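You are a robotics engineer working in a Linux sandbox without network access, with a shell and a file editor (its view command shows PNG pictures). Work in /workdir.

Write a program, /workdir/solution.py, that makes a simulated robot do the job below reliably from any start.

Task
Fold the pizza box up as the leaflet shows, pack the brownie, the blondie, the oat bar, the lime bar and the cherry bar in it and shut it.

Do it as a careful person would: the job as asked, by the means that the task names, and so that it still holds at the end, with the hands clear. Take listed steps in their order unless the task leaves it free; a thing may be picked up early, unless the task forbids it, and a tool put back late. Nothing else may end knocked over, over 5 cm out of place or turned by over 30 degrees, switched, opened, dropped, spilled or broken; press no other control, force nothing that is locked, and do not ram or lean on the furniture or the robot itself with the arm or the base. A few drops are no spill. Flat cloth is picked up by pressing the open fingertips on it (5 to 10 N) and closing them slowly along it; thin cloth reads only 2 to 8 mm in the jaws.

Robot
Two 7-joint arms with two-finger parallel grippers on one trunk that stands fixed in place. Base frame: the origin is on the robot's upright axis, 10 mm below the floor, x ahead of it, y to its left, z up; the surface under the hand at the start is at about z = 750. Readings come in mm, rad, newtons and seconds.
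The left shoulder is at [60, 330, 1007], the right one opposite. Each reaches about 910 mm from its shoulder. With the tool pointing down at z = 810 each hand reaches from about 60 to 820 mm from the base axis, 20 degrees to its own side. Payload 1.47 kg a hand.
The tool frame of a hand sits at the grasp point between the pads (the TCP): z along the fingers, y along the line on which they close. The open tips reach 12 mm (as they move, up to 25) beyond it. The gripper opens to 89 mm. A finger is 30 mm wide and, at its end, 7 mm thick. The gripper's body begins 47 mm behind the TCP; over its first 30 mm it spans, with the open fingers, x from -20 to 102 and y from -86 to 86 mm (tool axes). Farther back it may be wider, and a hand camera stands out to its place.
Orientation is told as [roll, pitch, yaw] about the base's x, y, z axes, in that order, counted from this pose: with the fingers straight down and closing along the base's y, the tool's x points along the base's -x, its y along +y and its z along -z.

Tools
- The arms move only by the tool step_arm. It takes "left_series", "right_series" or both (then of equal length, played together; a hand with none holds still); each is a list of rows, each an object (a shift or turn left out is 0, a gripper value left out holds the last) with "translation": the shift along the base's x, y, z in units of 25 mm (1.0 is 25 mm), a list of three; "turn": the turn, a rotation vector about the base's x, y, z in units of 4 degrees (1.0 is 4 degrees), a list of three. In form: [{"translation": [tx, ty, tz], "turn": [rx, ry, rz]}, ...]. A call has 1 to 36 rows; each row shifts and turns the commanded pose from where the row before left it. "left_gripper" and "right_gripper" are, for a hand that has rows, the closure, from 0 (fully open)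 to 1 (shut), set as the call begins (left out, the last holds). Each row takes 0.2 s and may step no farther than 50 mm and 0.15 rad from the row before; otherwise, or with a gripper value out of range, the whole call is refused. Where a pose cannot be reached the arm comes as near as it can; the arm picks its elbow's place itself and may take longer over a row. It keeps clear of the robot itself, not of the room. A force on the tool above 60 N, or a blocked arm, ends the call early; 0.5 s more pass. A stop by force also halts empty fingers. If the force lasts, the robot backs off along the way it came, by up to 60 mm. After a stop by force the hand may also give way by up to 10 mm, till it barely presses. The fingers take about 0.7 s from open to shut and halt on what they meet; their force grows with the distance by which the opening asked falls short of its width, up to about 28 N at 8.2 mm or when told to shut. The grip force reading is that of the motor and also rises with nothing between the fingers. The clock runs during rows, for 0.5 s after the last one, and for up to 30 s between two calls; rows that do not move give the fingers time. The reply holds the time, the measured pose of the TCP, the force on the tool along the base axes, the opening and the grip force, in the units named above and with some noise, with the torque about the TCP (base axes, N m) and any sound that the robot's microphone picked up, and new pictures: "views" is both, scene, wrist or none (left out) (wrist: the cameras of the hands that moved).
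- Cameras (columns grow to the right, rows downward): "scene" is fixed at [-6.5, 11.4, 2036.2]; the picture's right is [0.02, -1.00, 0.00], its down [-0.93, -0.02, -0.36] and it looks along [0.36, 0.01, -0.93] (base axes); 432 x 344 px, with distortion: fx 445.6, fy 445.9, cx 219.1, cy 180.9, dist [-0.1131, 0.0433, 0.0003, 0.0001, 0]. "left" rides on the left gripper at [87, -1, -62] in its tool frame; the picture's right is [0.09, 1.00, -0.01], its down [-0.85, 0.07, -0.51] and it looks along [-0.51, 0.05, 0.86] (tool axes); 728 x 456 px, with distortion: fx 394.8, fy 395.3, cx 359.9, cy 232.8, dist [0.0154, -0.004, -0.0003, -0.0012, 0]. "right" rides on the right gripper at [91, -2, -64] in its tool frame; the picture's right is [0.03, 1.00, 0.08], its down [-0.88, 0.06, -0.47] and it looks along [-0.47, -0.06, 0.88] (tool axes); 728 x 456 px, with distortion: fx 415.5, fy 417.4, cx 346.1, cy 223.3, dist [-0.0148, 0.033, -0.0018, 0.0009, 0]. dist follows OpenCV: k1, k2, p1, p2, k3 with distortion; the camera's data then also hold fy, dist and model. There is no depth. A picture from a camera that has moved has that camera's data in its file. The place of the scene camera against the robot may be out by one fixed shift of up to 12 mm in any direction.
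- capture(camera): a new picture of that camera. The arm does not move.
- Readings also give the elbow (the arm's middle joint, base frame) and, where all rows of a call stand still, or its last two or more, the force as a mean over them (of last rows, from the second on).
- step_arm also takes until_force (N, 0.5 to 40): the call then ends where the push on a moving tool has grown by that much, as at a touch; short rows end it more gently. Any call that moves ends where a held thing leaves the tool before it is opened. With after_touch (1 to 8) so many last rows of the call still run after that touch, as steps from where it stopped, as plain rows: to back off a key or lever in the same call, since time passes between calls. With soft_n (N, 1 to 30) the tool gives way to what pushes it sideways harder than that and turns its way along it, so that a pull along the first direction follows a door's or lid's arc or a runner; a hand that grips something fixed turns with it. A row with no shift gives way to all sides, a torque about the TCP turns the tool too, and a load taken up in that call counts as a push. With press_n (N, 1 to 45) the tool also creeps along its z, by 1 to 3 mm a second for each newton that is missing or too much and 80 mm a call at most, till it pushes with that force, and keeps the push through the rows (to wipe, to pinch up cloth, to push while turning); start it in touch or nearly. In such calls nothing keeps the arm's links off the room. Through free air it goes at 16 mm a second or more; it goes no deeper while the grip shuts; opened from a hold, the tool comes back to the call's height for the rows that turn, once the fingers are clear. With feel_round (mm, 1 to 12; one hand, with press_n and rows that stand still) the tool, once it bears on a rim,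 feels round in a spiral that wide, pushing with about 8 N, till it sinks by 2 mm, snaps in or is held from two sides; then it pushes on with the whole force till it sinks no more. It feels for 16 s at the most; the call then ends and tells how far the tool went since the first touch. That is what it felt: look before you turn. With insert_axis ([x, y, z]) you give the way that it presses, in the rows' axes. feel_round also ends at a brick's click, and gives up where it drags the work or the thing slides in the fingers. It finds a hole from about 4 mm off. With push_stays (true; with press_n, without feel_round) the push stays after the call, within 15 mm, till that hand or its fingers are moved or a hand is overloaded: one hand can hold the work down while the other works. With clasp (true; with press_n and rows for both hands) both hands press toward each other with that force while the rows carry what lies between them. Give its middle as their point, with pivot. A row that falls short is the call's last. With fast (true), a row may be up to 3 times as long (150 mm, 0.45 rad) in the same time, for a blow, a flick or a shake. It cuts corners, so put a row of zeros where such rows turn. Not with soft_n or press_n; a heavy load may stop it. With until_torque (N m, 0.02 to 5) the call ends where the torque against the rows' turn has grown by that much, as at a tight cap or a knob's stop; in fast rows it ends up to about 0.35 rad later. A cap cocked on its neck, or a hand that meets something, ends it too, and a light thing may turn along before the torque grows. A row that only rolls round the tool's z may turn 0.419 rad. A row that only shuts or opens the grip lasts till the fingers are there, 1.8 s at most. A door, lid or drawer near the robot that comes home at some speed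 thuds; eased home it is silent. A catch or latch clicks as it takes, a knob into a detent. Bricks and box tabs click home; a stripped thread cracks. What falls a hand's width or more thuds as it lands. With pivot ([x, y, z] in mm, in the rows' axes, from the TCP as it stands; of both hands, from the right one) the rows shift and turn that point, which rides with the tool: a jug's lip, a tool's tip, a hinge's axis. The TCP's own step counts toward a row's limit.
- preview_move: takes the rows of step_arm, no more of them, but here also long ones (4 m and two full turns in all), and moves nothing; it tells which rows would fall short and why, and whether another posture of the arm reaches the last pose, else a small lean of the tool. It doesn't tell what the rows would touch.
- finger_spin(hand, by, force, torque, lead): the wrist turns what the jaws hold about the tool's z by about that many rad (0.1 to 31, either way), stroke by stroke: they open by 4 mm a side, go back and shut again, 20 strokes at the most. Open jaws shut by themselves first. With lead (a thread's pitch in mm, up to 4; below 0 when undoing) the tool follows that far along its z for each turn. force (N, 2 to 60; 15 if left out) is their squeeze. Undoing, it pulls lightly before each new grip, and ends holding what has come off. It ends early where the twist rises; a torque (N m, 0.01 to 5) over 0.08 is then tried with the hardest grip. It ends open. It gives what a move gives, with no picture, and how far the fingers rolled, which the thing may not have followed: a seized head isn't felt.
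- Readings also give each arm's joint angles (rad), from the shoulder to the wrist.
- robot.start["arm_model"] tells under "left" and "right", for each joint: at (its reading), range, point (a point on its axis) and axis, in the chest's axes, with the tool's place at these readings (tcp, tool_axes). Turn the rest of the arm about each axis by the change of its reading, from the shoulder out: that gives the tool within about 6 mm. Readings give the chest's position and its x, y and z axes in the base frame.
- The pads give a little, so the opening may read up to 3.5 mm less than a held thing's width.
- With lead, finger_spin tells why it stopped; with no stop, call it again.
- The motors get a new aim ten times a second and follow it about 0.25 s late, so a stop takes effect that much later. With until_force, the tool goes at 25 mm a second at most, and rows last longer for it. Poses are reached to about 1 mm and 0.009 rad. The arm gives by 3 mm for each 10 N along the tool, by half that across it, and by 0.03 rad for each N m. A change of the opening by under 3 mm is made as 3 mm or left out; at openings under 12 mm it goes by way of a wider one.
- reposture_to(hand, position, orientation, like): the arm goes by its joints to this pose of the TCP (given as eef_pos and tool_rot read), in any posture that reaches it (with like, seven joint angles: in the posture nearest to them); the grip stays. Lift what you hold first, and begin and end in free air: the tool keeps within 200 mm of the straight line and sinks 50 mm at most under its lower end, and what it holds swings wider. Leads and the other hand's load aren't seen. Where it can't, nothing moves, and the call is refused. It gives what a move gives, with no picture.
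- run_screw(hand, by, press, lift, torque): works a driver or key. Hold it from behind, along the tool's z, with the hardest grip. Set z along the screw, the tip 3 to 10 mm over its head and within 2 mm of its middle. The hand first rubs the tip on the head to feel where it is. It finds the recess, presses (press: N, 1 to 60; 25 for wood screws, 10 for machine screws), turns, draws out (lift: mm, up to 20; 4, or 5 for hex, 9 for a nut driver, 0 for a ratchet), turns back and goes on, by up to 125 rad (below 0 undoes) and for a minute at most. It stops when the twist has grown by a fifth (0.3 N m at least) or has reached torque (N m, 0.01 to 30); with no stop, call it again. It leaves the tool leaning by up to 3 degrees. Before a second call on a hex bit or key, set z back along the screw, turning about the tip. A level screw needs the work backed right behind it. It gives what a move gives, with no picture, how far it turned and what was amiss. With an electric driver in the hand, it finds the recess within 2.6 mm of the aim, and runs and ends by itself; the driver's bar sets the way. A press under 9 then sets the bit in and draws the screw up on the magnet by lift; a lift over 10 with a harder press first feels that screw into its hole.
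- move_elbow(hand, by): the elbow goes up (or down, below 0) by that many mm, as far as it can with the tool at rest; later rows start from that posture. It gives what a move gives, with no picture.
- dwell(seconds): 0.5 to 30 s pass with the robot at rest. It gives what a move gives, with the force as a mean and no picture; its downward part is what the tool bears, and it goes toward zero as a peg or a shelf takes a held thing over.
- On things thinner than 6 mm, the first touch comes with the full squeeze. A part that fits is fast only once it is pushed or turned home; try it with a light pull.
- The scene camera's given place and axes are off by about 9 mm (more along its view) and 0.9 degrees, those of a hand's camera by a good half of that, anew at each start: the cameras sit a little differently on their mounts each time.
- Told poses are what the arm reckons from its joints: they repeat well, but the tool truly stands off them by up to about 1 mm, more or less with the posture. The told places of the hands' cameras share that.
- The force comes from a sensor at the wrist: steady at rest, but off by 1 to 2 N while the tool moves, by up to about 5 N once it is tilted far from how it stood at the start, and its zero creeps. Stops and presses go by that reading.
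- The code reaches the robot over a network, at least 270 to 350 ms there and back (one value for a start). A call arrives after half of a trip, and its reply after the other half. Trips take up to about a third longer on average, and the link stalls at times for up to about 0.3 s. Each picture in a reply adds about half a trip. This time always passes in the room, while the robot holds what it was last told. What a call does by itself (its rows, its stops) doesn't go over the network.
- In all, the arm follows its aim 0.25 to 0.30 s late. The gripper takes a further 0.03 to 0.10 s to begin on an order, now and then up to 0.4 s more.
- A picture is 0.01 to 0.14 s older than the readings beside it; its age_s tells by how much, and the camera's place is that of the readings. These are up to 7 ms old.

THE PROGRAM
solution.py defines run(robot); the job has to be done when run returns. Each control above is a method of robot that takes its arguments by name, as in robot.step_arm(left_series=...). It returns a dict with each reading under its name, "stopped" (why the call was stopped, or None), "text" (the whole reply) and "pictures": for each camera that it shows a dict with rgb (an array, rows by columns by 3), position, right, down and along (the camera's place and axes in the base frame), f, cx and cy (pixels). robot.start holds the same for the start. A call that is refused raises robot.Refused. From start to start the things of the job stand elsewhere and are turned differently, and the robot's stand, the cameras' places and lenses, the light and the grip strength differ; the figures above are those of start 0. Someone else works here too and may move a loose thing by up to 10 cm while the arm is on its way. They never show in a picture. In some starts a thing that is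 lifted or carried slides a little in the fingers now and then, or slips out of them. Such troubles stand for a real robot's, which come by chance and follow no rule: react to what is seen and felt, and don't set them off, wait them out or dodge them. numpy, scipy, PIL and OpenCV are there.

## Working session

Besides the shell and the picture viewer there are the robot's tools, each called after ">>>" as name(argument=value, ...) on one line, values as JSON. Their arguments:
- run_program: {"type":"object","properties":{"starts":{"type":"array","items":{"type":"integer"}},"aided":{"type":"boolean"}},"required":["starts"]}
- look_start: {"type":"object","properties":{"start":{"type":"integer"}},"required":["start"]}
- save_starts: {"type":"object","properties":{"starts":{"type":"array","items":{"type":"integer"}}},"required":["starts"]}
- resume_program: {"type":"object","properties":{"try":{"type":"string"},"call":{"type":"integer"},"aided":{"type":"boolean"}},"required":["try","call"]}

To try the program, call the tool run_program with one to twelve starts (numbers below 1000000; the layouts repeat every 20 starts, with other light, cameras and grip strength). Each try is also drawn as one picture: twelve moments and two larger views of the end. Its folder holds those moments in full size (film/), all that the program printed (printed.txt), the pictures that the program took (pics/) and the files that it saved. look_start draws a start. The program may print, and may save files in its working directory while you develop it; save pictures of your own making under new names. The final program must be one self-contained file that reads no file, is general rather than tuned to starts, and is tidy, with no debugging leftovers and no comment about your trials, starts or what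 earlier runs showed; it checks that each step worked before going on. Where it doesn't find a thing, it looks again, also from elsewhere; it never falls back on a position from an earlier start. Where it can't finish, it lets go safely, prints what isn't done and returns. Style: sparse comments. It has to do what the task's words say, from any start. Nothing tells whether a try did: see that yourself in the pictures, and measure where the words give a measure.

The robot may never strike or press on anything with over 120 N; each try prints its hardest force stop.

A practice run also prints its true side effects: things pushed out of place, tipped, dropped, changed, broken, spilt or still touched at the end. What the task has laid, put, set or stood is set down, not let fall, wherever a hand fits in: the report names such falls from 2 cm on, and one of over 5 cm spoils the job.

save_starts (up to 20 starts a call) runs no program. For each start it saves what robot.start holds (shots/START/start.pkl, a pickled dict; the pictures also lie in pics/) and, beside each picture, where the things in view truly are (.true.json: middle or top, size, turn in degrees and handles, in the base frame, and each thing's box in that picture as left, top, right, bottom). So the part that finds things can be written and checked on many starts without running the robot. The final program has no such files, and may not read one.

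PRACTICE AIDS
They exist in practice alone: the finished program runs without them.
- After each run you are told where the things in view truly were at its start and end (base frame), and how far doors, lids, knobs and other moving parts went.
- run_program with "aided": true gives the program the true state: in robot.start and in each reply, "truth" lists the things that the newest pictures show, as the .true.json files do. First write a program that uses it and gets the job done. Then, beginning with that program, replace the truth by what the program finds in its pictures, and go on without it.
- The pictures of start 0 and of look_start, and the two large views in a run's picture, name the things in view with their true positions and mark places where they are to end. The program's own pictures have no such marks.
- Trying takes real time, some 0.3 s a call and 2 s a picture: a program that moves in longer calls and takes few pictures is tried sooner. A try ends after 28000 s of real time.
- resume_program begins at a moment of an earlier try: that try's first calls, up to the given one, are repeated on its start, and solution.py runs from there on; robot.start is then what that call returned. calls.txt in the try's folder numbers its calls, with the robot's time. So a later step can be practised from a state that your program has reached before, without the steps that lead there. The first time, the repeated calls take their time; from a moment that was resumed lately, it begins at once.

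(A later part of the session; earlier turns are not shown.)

```bash
cd /workdir && wc -l dev/*.py && cat dev/core.py dev/model.py
```

```text
    84 dev/aid.py
    92 dev/bars.py
    88 dev/base.py
   186 dev/core.py
    40 dev/dbg.py
    12 dev/ed.py
    46 dev/exp.py
    23 dev/fitk.py
   439 dev/fold.py
     6 dev/joints.py
    30 dev/lab.py
    29 dev/main.py
    75 dev/model.py
    17 dev/mont.py
   150 dev/old_fold.py
   363 dev/old_fold2.py
   389 dev/old_fold3.py
   392 dev/old_fold4.py
   132 dev/old_pack.py
   180 dev/pack.py
     6 dev/rect.py
   141 dev/scene.py
   123 dev/see.py
    17 dev/shots.py
    62 dev/spot.py
     7 dev/st.py
    16 dev/t_acc.py
    17 dev/t_ear.py
    24 dev/t_g2.py
    38 dev/t_gauge.py
    12 dev/t_place.py
   130 dev/view.py
  3366 total
from contextlib import suppress
from functools import lru_cache
from itertools import product

import cv2
import numpy as np
from scipy.optimize import least_squares
from scipy.spatial.transform import Rotation

HANDS = ('left', 'right')
DOWN = np.diag([-1.0, 1.0, -1.0])
FULL_OPEN = 88.8
JOINT_GIVE = np.array([0.56, 0.95, 1.57, 1.41, 0.75, 1.03, 1.0]) * 1e-6  # rad per N mm


def vec(*a):
    return np.array(a, float)


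def sind(a):
    return np.sin(np.radians(a))


def cosd(a):
    return np.cos(np.radians(a))


def turn(v):
    """Rotation matrix of a rotation vector in degrees."""
    return cv2.Rodrigues(np.radians(np.asarray(v, float)))[0]


def wrap(a, period=360.0):
    return (a + period / 2) % period - period / 2


# A pose is [x, y, z, lean_x, lean_y, yaw]: the TCP, where the tool's top leans to, and its unwrapped yaw.
def axes_of(pose):
    return turn([-pose[4], pose[3], 0]) @ turn([0, 0, pose[5]]) @ DOWN


def tip_reach(opening):
    return np.sqrt(55.0 ** 2 - (opening / 2 - 8.9) ** 2) - 30.1


class Failure(Exception):
    pass


class Frame:
    """Table frame at a thing; with mirror -1 its y axis is flipped."""

    def __init__(self, x, y, z, yaw, mirror=1):
        self.origin, self.yaw, self.mirror = vec(x, y, z), yaw, mirror
        self.axes = turn([0, 0, yaw]) @ np.diag([1.0, mirror, 1.0])

    def world(self, p):
        return np.asarray(p, float) @ self.axes.T + self.origin

    def local(self, p):
        return (np.asarray(p, float) - self.origin) @ self.axes

    def pose(self, p, yaw=0.0, lean=(0, 0), off=(0, 0), opening=0.0):
        """Pose that puts a fingertip point at p; off is that point's offset, in this frame, for an upright tool."""
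        lean = self.axes[:2, :2] @ lean
        arm = turn([-lean[1], lean[0], 0]) @ self.axes @ vec(*off, -tip_reach(opening))
        return vec(*(self.world(p) - arm), *lean, self.yaw + self.mirror * yaw)


class Arms:
    def __init__(self, robot):
        self.robot = robot
        self.last = robot.start
        self.aim = {h: self.measured(h) for h in HANDS}

    def measured(self, hand):
        m = Rotation.from_euler('xyz', self.last[hand + '_tool_rot']).as_matrix()
        up = m[:, 2]
        lean = up[:2] / max(np.hypot(*up[:2]), 1e-9) * np.degrees(np.arctan2(np.hypot(*up[:2]), up[2]))
        flat = turn([lean[1], -lean[0], 0]) @ m
        middle = 140 if hand == 'left' else -140
        yaw = middle + wrap(np.degrees(np.arctan2(flat[1, 0], flat[0, 0])) - middle)
        return vec(*self.last[hand + '_eef_pos'], *lean, yaw)

    def force(self, hand):
        return vec(*self.last[hand + '_wrist_force'])

    def opening(self, hand):
        return self.last[hand + '_opening']

    def tip(self, hand):
        pose = self.measured(hand)
        return pose[:3] + axes_of(pose)[:, 2] * tip_reach(self.opening(hand))

    def chain(self, hand, angles):
        """The joints' points and axes, the TCP and the tool's axes at these joint angles."""
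        model = self.robot.start['arm_model'][hand]
        spin, shift, points, axes = np.eye(3), vec(*self.robot.start['chest position']), [], []
        for point, axis, at, now in zip(model['point'], model['axis'], model['at'], angles):
            points.append(spin @ point + shift)
            axes.append(spin @ axis)
            joint = turn(axes[-1] * np.degrees(now - at))
            spin, shift = joint @ spin, joint @ (shift - points[-1]) + points[-1]
        return np.array(points), np.array(axes), spin @ model['tcp'] + shift, spin @ np.transpose(model['tool_axes'])

    def give(self, hand, force):
        """How far a force on the fingertips moves the hand off its aim, as a pose difference."""
        points, axes, tcp, _ = self.chain(hand, self.last[hand + '_joint angles'])
        jacobian = np.hstack([np.cross(axes, tcp - points), axes]).T
        load = np.r_[force, np.cross(axes_of(self.aim[hand])[:, 2] * 22, force)]
        d = jacobian @ (JOINT_GIVE * (load @ jacobian)) + load * vec(0.18, 0.18, 0.24, 3e-5, 3e-5, 3e-5)
        return vec(*d[:3], *np.degrees([d[4], -d[3], d[5]]))

    def play(self, paths, openings=None, touch=False, **options):
        """Runs equally long lists of poses, one row each. Tells whether a wanted touch ended them."""
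        count = len(next(iter(paths.values())))
        for first in range(0, count, 36):
            args = dict(options)
            for hand, path in paths.items():
                rows = []
                for pose in path[first:first + 36]:
                    spin = Rotation.from_matrix(axes_of(pose) @ axes_of(self.aim[hand]).T).as_rotvec(degrees=True)
                    rows.append({'translation': ((pose[:3] - self.aim[hand][:3]) / 25).tolist(),
                                 'turn': (spin / 4).tolist()})
                    self.aim[hand] = pose
                args[hand + '_series'] = rows
                if openings and openings.get(hand) is not None:
                    args[hand + '_gripper'] = float(np.clip(1 - openings[hand] / FULL_OPEN, 0, 1))
            self.last = self.robot.step_arm(**args)
            short = [h for h in paths if h + ' hand out of reach' in self.last['text']]
            self.aim.update({h: self.measured(h) for h in (HANDS if self.last['stopped'] else short)})
            if touch and self.last['stopped']:
                return True
            if self.last['stopped'] or short:
                raise Failure(self.last['stopped'] or 'a pose is out of reach')
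        return False

    def move(self, hand, *poses, opening=None, **options):
        return self.both(*[{hand: pose} for pose in poses], openings={hand: opening}, **options)

    def grip(self, hand, opening):
        if self.move(hand, self.aim[hand], opening=opening, touch=True):
            self.move(hand, self.aim[hand], opening=opening)
        return self.last[hand + '_grasp_force']

    def bear(self, hand, force):
        """Corrects the aim of a hand that presses down, so that it does so with this force."""
        here = self.measured(hand)
        lag = here - self.aim[hand] + self.give(hand, vec(0, 0, force - self.force(hand)[2]))
        self.move(hand, here - lag * 33 / max(33, np.linalg.norm(lag[:3])), step=5)

    def settle(self, *hands):
        """Takes the free hands' small offsets from their aims out of the moves that follow."""
        self.aim.update({hand: self.measured(hand) for hand in hands})

    def both(self, *stations, step=40.0, openings=None, **options):
        """Moves both hands in step through stations, each a dict of poses."""
        paths, here = {h: [] for h in stations[0]}, dict(self.aim)
        for station in stations:
            d = {h: station[h] - here[h] for h in paths}
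            n = max(1, *(int(np.ceil(max(np.linalg.norm(v[:3]) / step, np.linalg.norm(v[3:]) / 7.5))) for v in d.values()))
            for h in paths:
                paths[h] += [here[h] + d[h] * i / n for i in range(1, n + 1)]
            here = station
        return self.play(paths, openings, **options)

    def azimuth(self, hand, p):
        d = p[:2] - self.shoulder(hand)
        return np.degrees(np.arctan2(d[1], d[0]))

    def shoulder(self, hand):
        return self.chain(hand, [0])[0][0, :2]

    def reposture(self, hand, pose):
        """Goes to pose with the elbow up, where it keeps off whatever stands beside the robot."""
        s, azimuth = (-1 if hand == 'left' else 1), self.azimuth(hand, pose)

        def misses(q):
            tcp, tool = self.chain(hand, q)[2:]
            return np.r_[(tcp - pose[:3]) / 300, (tool - axes_of(pose)).ravel(), q[2], (q - guess) / 50]

        guess = vec(s * np.radians(azimuth), 0, 0, 1.9, 0, 1.2, np.radians(s * (azimuth - pose[5])) - np.pi)
        like = least_squares(misses, guess).x
        angles = Rotation.from_matrix(axes_of(pose) @ DOWN).as_euler('xyz')
        self.last = self.robot.reposture_to(hand=hand, position=pose[:3].tolist(), orientation=angles.tolist(), like=like.tolist())
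        self.aim[hand] = pose


# The box's frame: x away from the robot, y toward the lid, z up from the table. Outlines are those of the flat blank.
CARD = 3.0
SIDE_X, FLOOR_Y, EAR_Y, WALL = 86.5, 91.5, 88.0, 48.0
TOP_Y, INNER_Y, LID_Y, FLAP_Y, WING_X = -139.5, -146.2, 139.7, 313.0, 81.7


def both_halves(half):
    return half + [(-x, y) for x, y in half[::-1]]


def panels():
    """name: (parent, a point of the hinge, the way from it into the panel, outline)"""
    result = {
        'floor': (None, (0, 0), (0, 1), both_halves([(SIDE_X, -FLOOR_Y), (SIDE_X, FLOOR_Y)])),
        'front': ('floor', (0, -FLOOR_Y), (0, -1), both_halves([(88, TOP_Y), (88, -98), (SIDE_X, -FLOOR_Y)])),
        'top': ('front', (0, TOP_Y), (0, -1), both_halves([(83.5, INNER_Y), (83.5, TOP_Y)])),
        'inner': ('top', (0, INNER_Y), (0, -1),
                  both_halves([(30, -192), (32, -195), (63, -195), (65, -192), (81, -192), (83.5, INNER_Y)])),
        'back': ('floor', (0, FLOOR_Y), (0, 1), both_halves([(SIDE_X, FLOOR_Y), (SIDE_X, LID_Y)])),
        'lid': ('back', (0, LID_Y), (0, 1), both_halves([(WING_X, LID_Y), (WING_X, FLAP_Y)])),
        'flap': ('lid', (0, FLAP_Y), (0, 1), both_halves([(76.3, FLAP_Y), (65, 351.5)]))}
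    for s, at in ((-1, 'near'), (1, 'far')):
        for name, parent, hinge, way, outline in (
                ('side', 'floor', (SIDE_X, 0), (1, 0), [(SIDE_X, -EAR_Y), (134.5, -EAR_Y), (134.5, EAR_Y), (SIDE_X, EAR_Y)]),
                ('front ear', at + ' side', (0, -EAR_Y), (0, -1),
                 [(90, -147.7), (122.5, -147.7), (132.5, -128), (132.5, -EAR_Y), (90, -EAR_Y)]),
                ('back ear', at + ' side', (0, EAR_Y), (0, 1),
                 [(90, EAR_Y), (132.5, EAR_Y), (132.5, 123.2), (122.5, 143.3), (90, 143.3)]),
                ('wing', 'lid', (WING_X, 0), (1, 0),
                 [(WING_X, 146.3), (89.5, 148), (96, 152), (105.5, 161.8), (113.5, 174), (121.4, 189.5), (121.4, 290),
                  (WING_X, 305.5)])):
            result[f'{at} {name}'] = (parent, (s * hinge[0], hinge[1]), (s * way[0], way[1]),
                                      [(s * x, y) for x, y in outline[::s]])
    return result


PANELS = panels()


def rim(outline, spacing):
    """Points along a counterclockwise outline and the outward directions there."""
    points, outward = [], []
    for a, b in zip(outline, np.roll(outline, -1, 0)):
        length = np.linalg.norm(b - a)
        count = int(round(length / spacing))
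        points += [a + (b - a) * (i + 0.5) / count for i in range(count)]
        outward += [vec(b[1] - a[1], a[0] - b[0]) / length] * count
    return np.reshape(points, (-1, 2)), np.reshape(outward, (-1, 2))


@lru_cache(64)
def folded(*folds):
    """For each panel the rotation and shift from the flat blank to its place at these (panel, angle) folds."""
    folds, places = dict(folds), {None: (np.eye(3), np.zeros(3))}
    for name, (parent, hinge, way, _) in PANELS.items():
        spin, shift = places[parent]
        bend, hinge = turn(vec(way[1], -way[0], 0) * folds.get(name, 0)), vec(*hinge, CARD / 2)
        places[name] = (spin @ bend, spin @ (hinge - bend @ hinge) + shift)
    return [np.array([places[name][i] for name in PANELS]) for i in (0, 1)]


def lifted(points, z):
    points = np.asarray(points, float)
    return np.concatenate([points, np.full_like(points[..., :1], z)], -1)


def inside_tray(box, points):
    """How far points lie inside the four walls."""
    return np.min(vec(85, 82) - np.abs(box.local(points)[..., :2]), -1)


def unit(v):
    return v / np.maximum(np.linalg.norm(v, axis=-1, keepdims=True), 1e-9)
```

```bash
cd /workdir && cat dev/fold.py
```

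```text
SIDES = (('near', -1), ('far', 1))
CREASED, UPRIGHT = 7, 60


def both_of(part):
    return [f'{at} {part}' for at, _ in SIDES]


def on_lid(back, fold, along, depth):
    """y and z of a point so far along the lid and inward from it, at these angles of the back wall and the lid."""
    c, s = cosd(back + fold), sind(back + fold)
    return vec(FLOOR_Y, CARD / 2) + (LID_Y - FLOOR_Y) * vec(cosd(back), sind(back)) + along * vec(c, s) + depth * vec(-s, c)


class Finger:
    """Poses for a shut hand that works with its fingers' narrow side, on a line out from a hinge of the box."""

    def __init__(self, job, hand, hinge, out, yaw, length=0.0, aside=(0, 0)):
        self.job, self.hand, self.length, self.yaw = job, hand, length, yaw
        self.hinge, self.out, self.aside = vec(*hinge), vec(*out), vec(*aside)

    def at(self, distance, z, lean=0.0, push=(0, 0)):
        """The tip's inner edge so far out from the hinge; push is the force inward and downward."""
        box = self.job.box
        pose = box.pose((*(self.hinge + self.out * distance), z), self.yaw, self.out * lean + self.aside, -15 * self.out)
        give = self.give(push)
        return pose - give * 34 / max(34, np.linalg.norm(give[:3]))

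    def give(self, push):
        return self.job.arms.give(self.hand, self.job.box.axes @ vec(*self.out * push[0], push[1]))

    def beside(self, z):
        return self.at(self.length + 5, z)

    def on_edge(self, angle, force, down=0.0):
        """Presses the panel's cut edge toward the hinge, so that friction carries it up to this angle."""
        c, s, lift = cosd(angle), sind(angle), 5 * min(1, angle / 9)
        return self.at(self.length * c + 1.5 * s, 1.5 + self.length * s - 1.5 * c, -2,
                       (force * c + lift * s, force * s - lift * c + down))

    def on_face(self, angle, down=0.0):
        """Pushes the raised panel from outside."""
        c, s, radius = cosd(angle), sind(angle), self.length - 9.5
        if angle >= 90:
            return self.at(radius * c, 1.5 + radius * s, min((angle - 90) / 5, 8), (0, down))
        below, lean, push = (np.interp(angle, (12, 30, 50, 80), v) for v in ((7, 9, 12, 12), (3, 8, 6, 0), (12, 10, 5, 4)))
        return self.at(self.length * c + 1.5 * s, np.clip(self.length * s - below, 2.5, radius), lean, (push, 0))

    def sweep(self, start, end):
        return [self.on_face(t) for t in (12, 20, 30, 40, 50, 60, *range(75, 180, 15)) if start <= t <= end]

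    def push(self):
        """The force with which the hand pushes inward and downward."""
        force = self.job.arms.force(self.hand) @ self.job.box.axes
        return vec(force[:2] @ self.out, force[2])


class Folding(Scene):
    def across(self, x, y, length=0.0):
        return Finger(self, self.front, (-x, y), (-1, 0), 0, length), Finger(self, self.rear, (x, y), (1, 0), 180, length)

    def from_front(self, y, length=0.0):
        return Finger(self, self.front, (0, y), (0, -1), -270, length)

    def from_rear(self, y, length=0.0):
        return Finger(self, self.rear, (0, y), (0, 1), 270, length)

    def together(self, fingers, poses, **options):
        paths = {finger.hand: poses(finger) for finger in fingers}
        return self.arms.both(*[dict(zip(paths, station)) for station in zip(*paths.values())], **options)

    def hover(self, fingers, *names, z=90):
        self.approach(lambda: {finger.hand: finger.beside(z) for finger in fingers}, *names)

    def inspect(self, *names):
        return self.approach(lambda: self.stations((0, -110, 130, -270), (0, 130, 130, 270)), *names)

    def lower(self, *fingers):
        """Brings the fingertips down beside the panels' edges."""
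        self.together(fingers, lambda finger: [finger.beside(70), finger.beside(42)], step=20)
        self.together(fingers, lambda finger: [finger.beside(7)], until_force=6)
        self.arms.settle(*[finger.hand for finger in fingers])

    def press(self, finger, force, lean=10):
        z = CARD + 30 * sind(lean)
        self.arms.move(finger.hand, finger.at(0, 90, lean), finger.at(0, 60, lean))
        self.arms.move(finger.hand, finger.at(0, z + 7, lean), step=12)
        self.arms.move(finger.hand, finger.at(0, z, lean, (0, 0.7 * force)), step=5)
        self.arms.bear(finger.hand, force)
        self.anchor = finger.hand, self.box.local(self.arms.tip(finger.hand))

    def follow(self):
        """Shifts the box's frame by as much as the finger that holds it down has been pushed aside."""
        hand, spot = self.anchor
        self.box.origin[:2] += (self.arms.tip(hand) - self.box.world(spot))[:2]

    def pry(self, panels, angle, force, holder=None):
        """Lifts flat panels by their edges, so far that a finger fits under them afterwards."""
        a = self.arms
        self.lower(*panels)
        self.together(panels, lambda panel: [panel.at(panel.length + 4, -1, -2), panel.on_edge(0, 0, 3), panel.on_edge(0, 5, 3)], step=4)
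        self.note('edge')
        loaded = {panel.hand: panel.on_edge(0, force, 3) for panel in panels}
        rest = dict(a.aim)
        if holder:
            loaded[holder.hand] = rest[holder.hand] - holder.give((force / 2, 0))
        a.both(loaded, step=4)
        self.note('loaded')
        self.together(panels, lambda panel: [panel.on_edge(t, force * np.interp(t, (14, 32), (1, 0.9 if holder else 0.7)))
                                             for t in np.linspace(0, angle, 15)], step=8)
        self.note('pry')
        self.together(panels, lambda panel: [panel.on_edge(angle, 0.7 * force)] * 6 + [
            panel.on_edge(angle, 0.3 * force), panel.at(panel.length, panel.length * sind(angle) - 5), panel.beside(14)], step=8)
        if holder:
            a.move(holder.hand, rest[holder.hand], step=4)
            self.follow()
        self.note('released')

    def crease(self, part, x, y, length, angle, force):
        """Squeezes two flat panels up against each other. One that is folded already only backs the other."""
        names, pair = both_of(part), self.across(x, y, length)
        self.hover(pair, *names)
        bends = [self.folds[name] for name in names]
        if min(bends) > CREASED + 3:
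            return
        for panel, bend in zip(pair, bends):
            if bend > UPRIGHT:
                panel.length = 2
            elif bend > CREASED + 3:
                self.arms.move(panel.hand, *[panel.at(length - 22, z) for z in (70, 2, 2, 2, 70)], step=8)
        self.pry(pair, angle, min(force, *(33 / np.linalg.norm(panel.give((1, 0))[:3]) for panel in pair)))
        self.lift(*HANDS)
        self.hover(pair, *names)
        self.expect(names, CREASED)

    def fold_over(self, panel, holder, most, force):
        """Folds a raised panel far over and lets the crease set, since it springs back nearly half way."""
        a = self.arms
        a.both({holder.hand: holder.at(0, 120, 10), panel.hand: panel.at(panel.length + 7, 120, 3)})
        self.press(holder, 42)
        a.move(panel.hand, *[panel.at(panel.length + 7, z, 3) for z in (70, 40, 20, 10, 5, 2.5)])
        a.move(panel.hand, *panel.sweep(12, most - 5), panel.on_face(most, force), step=8)
        self.robot.dwell(seconds=3.5)
        self.note('flat')
        a.move(panel.hand, *panel.sweep(60, most - 5)[::-1], panel.at(30, 75), step=15)
        self.lift(*HANDS, z=120)

    def lift(self, *hands, z=90):
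        a = self.arms
        here = {hand: a.measured(hand) for hand in hands}
        a.both(here, {hand: here[hand] + vec(0, 0, max(0, z - self.box.local(a.tip(hand))[2]), 0, 0, 0) for hand in hands})
        a.settle(*hands)

    def stations(self, front, rear):
        return {self.front: self.box.pose(front[:3], front[3]), self.rear: self.box.pose(rear[:3], rear[3])}

    def regroup(self, front, rear):
        """Goes to high stations and raises the elbows, which wander as the hands move."""
        a, poses = self.arms, self.stations(front, rear)
        a.both(poses)
        for hand in HANDS:
            if abs(a.last[hand + '_joint angles'][2]) > 0.1:
                a.reposture(hand, poses[hand])

    def slide_blank(self, attempt):
        """Takes the blank between the fingertips by its ends and slides it to where there is room to fold it."""
        a = self.arms
        ends = (Finger(self, self.front, (0, -192), (0, -1), -90), Finger(self, self.rear, (0, 351.5), (0, 1), 90))
        goal = work_place(self.box, self.edge, self.busy, [a.shoulder(self.front), a.shoulder(self.rear)])
        self.regroup((0, -90, 170, -90), (0, 250, 170, 90))
        for _ in range(4):
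            self.hover(ends)
            start = self.box
            if apart(start, goal) < 7:
                return
            self.lower(*ends)
            self.together(ends, lambda end: [end.at(4, 0.4, -2), end.at(0, 0.4, -2, (5, 0))], step=3)
            path = []
            for k in np.linspace(0, 1, int(apart(start, goal) / 20) + 2)[1:]:
                self.box = Frame(*(start.origin + k * (goal.origin - start.origin)), start.yaw + k * (goal.yaw - start.yaw),
                                 start.mirror)
                path.append({end.hand: end.at(0, 0.4, -2, (5, 0)) for end in ends})
            if a.both(*path, touch=True, until_force=14):
                self.box = start
                self.lift(*HANDS)
            else:
                self.together(ends, lambda end: [end.at(4, 1), end.at(5, 30)], step=8)
        raise Failure('the blank does not follow the fingers')

    def fold_sides(self, attempt):
        names, sides = both_of('side'), self.across(SIDE_X, 0, WALL)
        self.regroup((-120, -110, 150, 0), (120, 170, 150, 180))
        self.crease('side', SIDE_X, 0, WALL, 42, 40)
        for (at, _), side, holder in zip(SIDES, sides, self.across(35, 0)[::-1]):
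            self.fold_over(side, holder, 163, 27)
            self.folds.update({f'{at} side': 93, f'{at} front ear': -43, f'{at} back ear': -43})
        self.hover(sides, *names, z=120)
        self.expect(names, UPRIGHT)
        self.folds.update(dict.fromkeys(names, 93))

    def turn_ear(self, hand, end, s):
        def pose(angle, z=9):
            normal = vec(s * cosd(angle), end * sind(angle))
            p = vec(s * SIDE_X, end * EAR_Y) + 40 * vec(-s * sind(angle), end * cosd(angle))
            return self.box.pose((*(p + 16.5 * normal), z), end * np.clip(90 + s * (angle - 90), 12, 225))

        a = self.arms
        a.move(hand, pose(-70, 75))
        a.move(hand, pose(-70, 20), step=14)
        a.move(hand, pose(-50, 16), *[pose(t) for t in range(-30, 166, 15)], *[pose(172)] * 9)
        self.note('ear flat')
        a.move(hand, *[pose(t) for t in range(165, 74, -15)], pose(70, 75))

    def fold_ears(self, attempt):
        self.regroup((-130, -120, 130, -180), (60, 200, 130, 270))
        self.locate()
        for hand, holder, end, part in ((self.front, self.from_rear(65), -1, 'front ear'),
                                        (self.rear, self.from_front(-65), 1, 'back ear')):
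            self.lift(hand)
            self.arms.move(hand, self.box.pose((-100, 170 * end, 90), 225 * end))
            self.press(holder, 40)
            for at, s in SIDES:
                self.turn_ear(hand, end, s)
                self.folds[f'{at} {part}'] = 95
        self.lift(self.front)
        self.regroup((0, -110, 130, -270), (0, 130, 130, 270))
        views, F = self.inspect()[:2], self.box
        for s, end in product((-1, 1), repeat=2):
            if contrast_across(views, F.world((45 * s, 86 * end, 45)), F.world((62 * s, 87 * end, 47)), 8 * F.axes[:, 1]) < 0.12:
                raise Failure('an ear is not folded in')

    def square_sides(self):
        for _, s in SIDES[::-1]:
            self.arms.move(self.front, *[self.box.pose((s * x, -60, z), -270, off=(-6 * s, 0)) for x, z in (
                (108, 75), (108, 34), (92, 34), (86, 34), (86, 34), (100, 34), (100, 75))], step=20)
        self.folds.update(dict.fromkeys(both_of('side'), 92))

    def raise_front(self):
        """Creases the front wall by swinging the inner wall up, then stands it up with a finger below their joint."""
        a, hand = self.arms, self.front
        inner, wall, holder = self.from_front(TOP_Y, 53), self.from_front(-FLOOR_Y), self.from_rear(35)
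        self.press(holder, 48)
        self.square_sides()
        self.hover([inner], z=100)
        self.anchor = holder.hand, self.box.local(a.tip(holder.hand))
        if self.folds['front'] + self.folds['inner'] < 12:
            self.pry([inner], 44, 21, holder)
        if self.folds['front'] < 25:
            arc = [wall.at(92 * cosd(t), 87 * sind(t), min(4 + t, 15)) for t in (4, 10, 16, 22, *range(30, 101, 10))]
            a.move(hand, wall.at(107, 5, 8), step=10)
            a.move(hand, *arc, *arc[-1:] * 8, step=10)
            self.note('raised')
            a.move(hand, *arc[:3:-1], step=15)
            self.note('raised')
        a.move(hand, wall.at(90, 35, 20), wall.at(75, 20, 22), wall.at(45, 20, 22), step=12)
        a.move(hand, *[wall.at(42 * cosd(t) + sind(t), 43 * sind(t), min(22, 50 - t / 2), (4, 0)) for t in range(40, 91, 10)],
               step=6)
        self.note('raised')

    def roll_inner_wall(self):
        """Bends the wall's top over, takes the inner wall down to the floor and pushes its foot to the slots."""
        a, hand = self.arms, self.front
        outside, inside = (Finger(self, hand, (0, 0), (0, s), -270) for s in (-1, 1))
        a.move(hand, outside.at(93, 63, 2), outside.at(88, 65, 0, (3, 2)), step=5)
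        self.note('over')
        a.move(hand, outside.at(84, 64, 0, (9, 7)), outside.at(79.5, 61, 0, (7, 10)), step=2)
        self.note('over')
        a.move(hand, outside.at(76, 56, 0, (3, 14)), step=2)
        self.note('over')
        a.move(hand, *[outside.at(74, 51, 0, (3, 34))] * 6, step=2)
        self.note('over')
        a.move(hand, outside.at(72, 53, 0, (3, 10)), inside.at(-80, 53, 0, (-3, 8)), step=5)
        self.note('over')
        a.move(hand, *[inside.at(y, z, 0, (0, f)) for y, z, f in (
            (-76, 52, 8), (-75, 49, 10), (-74, 44, 8), (-70, 34, 6), (-65, 20, 3), (-62, 8, 2))],
            inside.at(-58, 3, -2, (0, 3)), step=3)
        self.note('low')
        a.move(hand, inside.at(-66, 3, -1, (6, 0)), inside.at(-69, 3.5, -1, (10, 0)), inside.at(-80, 4, -1), step=1.5)
        gaps = [np.inf]
        for _ in range(10):
            self.follow()
            gaps.append(self.box.local(a.tip(hand))[1] + 68.3)
            self.note('home')
            if gaps[-1] < 3 and gaps[-2] - gaps[-1] < 1:
                break
            a.move(hand, inside.at(gaps[-1] - 85, 4, -1, (min(42, inside.push()[0] + 5), 0)), step=1.5)
        a.move(hand, inside.at(-65, 8), inside.at(-40, 12), inside.at(-40, 80), step=10)
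        self.folds.update(front=90, top=75, inner=105)

    def fold_front(self, attempt):
        a, top = self.arms, Finger(self, self.front, (0, -102), (0, 1), -270)
        if attempt:
            self.inspect('front')
        if self.folds['front'] < 80:
            self.raise_front()
            self.roll_inner_wall()
        self.hover([top], 'front')
        self.expect(['front'], 80)
        a.move(self.front, top.at(0, 58), step=15)
        a.move(self.front, top.at(0, 52, 0, (0, 10)), top.at(0, 51, 0, (0, 30)), step=2)
        self.note('latched')
        self.lift(*HANDS)
        self.folds.update(front=90, top=90, inner=90)
        self.inspect('front')
        self.expect(['front'], 80)
        self.folds.update(front=90, top=90, inner=90)

    def lid_height(self):
        return on_lid(self.folds['back'], self.folds['lid'], 212, 0)[1]

    def lift_by_wing(self):
        """Lifts the lid by the end of a creased wing, so that a finger fits under it afterwards."""
        a, back = self.arms, Finger(self, self.rear, (108, FLOOR_Y), (0, 1), 270, 210, (4, 0))
        self.lower(back)
        a.move(self.rear, back.at(213, 1.5, 3), back.at(204, 2, 4), back.at(201, 6, 12), back.at(198, 11, 20),
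               back.at(195, 17, 22), step=2)
        arc = [back.at(195 * cosd(t), 180 * sind(t), 22) for t in (10, 20, 30, 42)]
        a.move(self.rear, *arc, *arc[-1:] * 7, step=10)
        self.note('wing up')
        a.move(self.rear, *arc[::-1], back.at(230, 25, 22), back.at(280, 70, 10), step=15)
        self.folds.update(back=8)

    def raise_back(self, attempt):
        """Stands the back wall up, which creases it, and lays the lid open again."""
        a, back, holder = self.arms, self.from_rear(FLOOR_Y, 280), Finger(self, self.front, (25, -30), (0, -1), -270)
        flat = not attempt or self.lid_height() < 25
        if flat:
            self.regroup((-140, 40, 150, 0), (140, 280, 150, 180))
            self.crease('wing', WING_X, 240, 40, 38, 34)
        self.regroup((-100, 0, 130, -90), (110, 320, 130, 270))
        self.approach(lambda: self.stations((25, -50, 90, -270), (108, 322, 90, 270)))
        self.press(holder, 42, 6)
        if flat:
            self.lift_by_wing()
        self.hover([back], 'back', z=120)
        if self.lid_height() < 20:
            raise Failure('the lid lies too flat to get under it')
        arc = [back.at(250 * cosd(t), 238 * sind(t), 22) for t in (4, 8, 13, *range(20, 111, 10))]
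        a.move(self.rear, back.at(280, 50, 22))
        a.move(self.rear, back.at(275, 17, 22), *arc[:3], step=6)
        a.move(self.rear, *arc[3:], step=15)
        self.note('back')
        a.move(self.rear, *arc[:4:-1], back.at(280, 150, 10), step=25)
        a.move(self.rear, back.at(280, 250), back.at(140, 250))
        a.move(self.rear, *[back.at(215 * cosd(t) - 30, 7 + 215 * sind(t), 8) for t in (55, 45, 35, 25, 15, *[8] * 12)], step=20)
        self.note('lid down')
        a.move(self.rear, back.at(170, 130, 8), step=15)
        self.lift(self.front, z=110)
        self.folds.update(back=8)

    def fold_flap(self, attempt):
        """Presses the lid down so that the flap lands on a leaning finger, which then folds it over."""
        a, flap, holder = self.arms, self.from_rear(FLAP_Y, 39), self.from_front(208)
        self.approach(lambda: {self.rear: flap.at(55, 130), self.front: holder.at(10, 130, 10)}, 'back')
        a.move(self.rear, flap.at(60, 60, 22))
        a.move(self.rear, flap.at(50, 20, 22), flap.at(32, 13, 22), step=8)
        self.note('die')
        a.move(self.front, holder.at(5, 60, 10), holder.at(0, 20, 10), step=8)
        a.move(self.front, holder.at(0, 8.2, 10, (0, 34)), step=3)
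        a.bear(self.front, 44)
        self.note('stamped')
        a.move(self.rear, *flap.sweep(30, 90), flap.on_face(98), step=8)
        self.robot.dwell(seconds=2)
        self.note('flap')
        a.move(self.rear, *flap.sweep(50, 90)[::-1], flap.at(35, 75), step=15)
        self.lift(self.rear, z=140)
        self.lift(self.front, z=140)
        self.folds.update(flap=54)
        self.regroup((-140, 100, 140, 0), (140, 280, 140, 180))
        self.hover(self.across(WING_X, 240, 40), 'back', 'flap', z=120)
        self.expect(['flap'], 35)

    def fold_wings(self, attempt):
        names, wings = both_of('wing'), self.across(WING_X, 240, 40)
        if attempt:
            self.regroup((-140, 100, 140, 0), (140, 280, 140, 180))
            self.hover(wings, 'back', z=120)
        for name, wing, holder in zip(names, wings, self.across(32, 240)[::-1]):
            self.fold_over(wing, holder, 170, 10)
            self.folds[name] = 101
        self.hover(wings, 'back', *names, z=140)
        self.expect(names, UPRIGHT)
        self.folds.update(dict.fromkeys(names, 101))
        self.regroup((-100, -20, 150, -90), (60, 200, 150, 240))
        self.inspect('back')

    def swing_lid(self):
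        """One hand swings the lid over and stands on its hinge, the other tucks the flap in, whose spring keeps it shut."""
        a, lid, guide = self.arms, self.from_rear(0), self.from_front(0)

        def behind(back, fold, radius=156):
            lean = np.interp(back + fold, (90, 150), (22, 10))
            along = max(back + fold, 90 - lean)
            return lid.at(*(on_lid(back, fold, radius + 18, -1.5) - 18 * vec(cosd(along), sind(along))), lean)

        def on_top(gape, radius, lean, force):
            return lid.at(*on_lid(90, 90 - gape, radius, -1.5), lean, (2, force))

        a.both(self.stations((-100, -60, 200, -90), (100, 300, 200, 200)), openings=dict.fromkeys(HANDS, 0))
        self.regroup((0, -110, 150, -270), (0, 360, 150, 270))
        self.approach(lambda: {self.front: guide.at(84, 110, 20), self.rear: lid.at(350, 120)}, 'back')
        a.move(self.front, guide.at(84, 60, 20), step=15)
        a.settle(self.front)
        a.move(self.front, guide.at(84, 54.5, 20, (0, 25)), step=4)
        a.move(self.rear, lid.at(350, 50, 22))
        a.move(self.rear, lid.at(335, 15, 22), lid.at(304, 15, 22), lid.at(298, 35, 22), step=6)
        self.note('under')
        a.move(self.rear, behind(22, 0), behind(30, 6), *[behind(b, 12) for b in (40, 50, 60, 70, 80, 89)], behind(90, 22),
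               *[behind(90, t, 60 / sind(t)) for t in (25, 30, 40, 50)], step=15)
        self.note('lid 50')
        a.move(self.front, guide.at(84, 57, 20), guide.at(98, 56, 20), guide.at(96, 30, 20), guide.at(93, 30, 20), step=8)
        a.move(self.rear, on_top(32, 65, 10, 2), on_top(28, 40, 15, 4), on_top(24, 22, 18, 7), on_top(18, 22, 18, 30), step=4)
        a.bear(self.rear, 40)
        self.note('ridge')
        a.move(self.front, guide.at(120, 35, 15), guide.at(120, 68, 2), step=12)
        a.move(self.front, guide.at(104, 70, 2), guide.at(92, 61, 2, (3, 0)), step=4)
        self.note('half')
        a.move(self.front, guide.at(80, 55, 2, (4, 0)), step=4)
        self.note('in')
        shift = a.aim[self.rear] - on_top(18, 22, 18, 0)
        a.move(self.rear, *[on_top(t, 22, t, 0) + shift for t in (15, 12, 9, 6)])
        self.note('gape 6')
        a.move(self.front, guide.at(100, 62, 2), guide.at(130, 90, 2), step=10)
        self.note('away')
        a.move(self.rear, *[on_top(t, 22, t, 0) + shift for t in (3, 0, -3, -6)])
        self.robot.dwell(seconds=4)
        self.note('home')
        a.move(self.rear, on_top(-3, 22, -6, 10), on_top(0, 22, -6, 0), lid.at(70, 70), step=3)
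        self.note('off')
        self.folds.update(back=88, lid=94)
        self.lift(*HANDS, z=250)

    def shut_lid(self, attempt):
        if self.folds['lid'] < 83:
            self.swing_lid()
        self.approach(lambda: self.stations((-80, -150, 200, 0), (80, 130, 250, 180)), 'back')
        self.expect(['back', 'lid'], 83)
```

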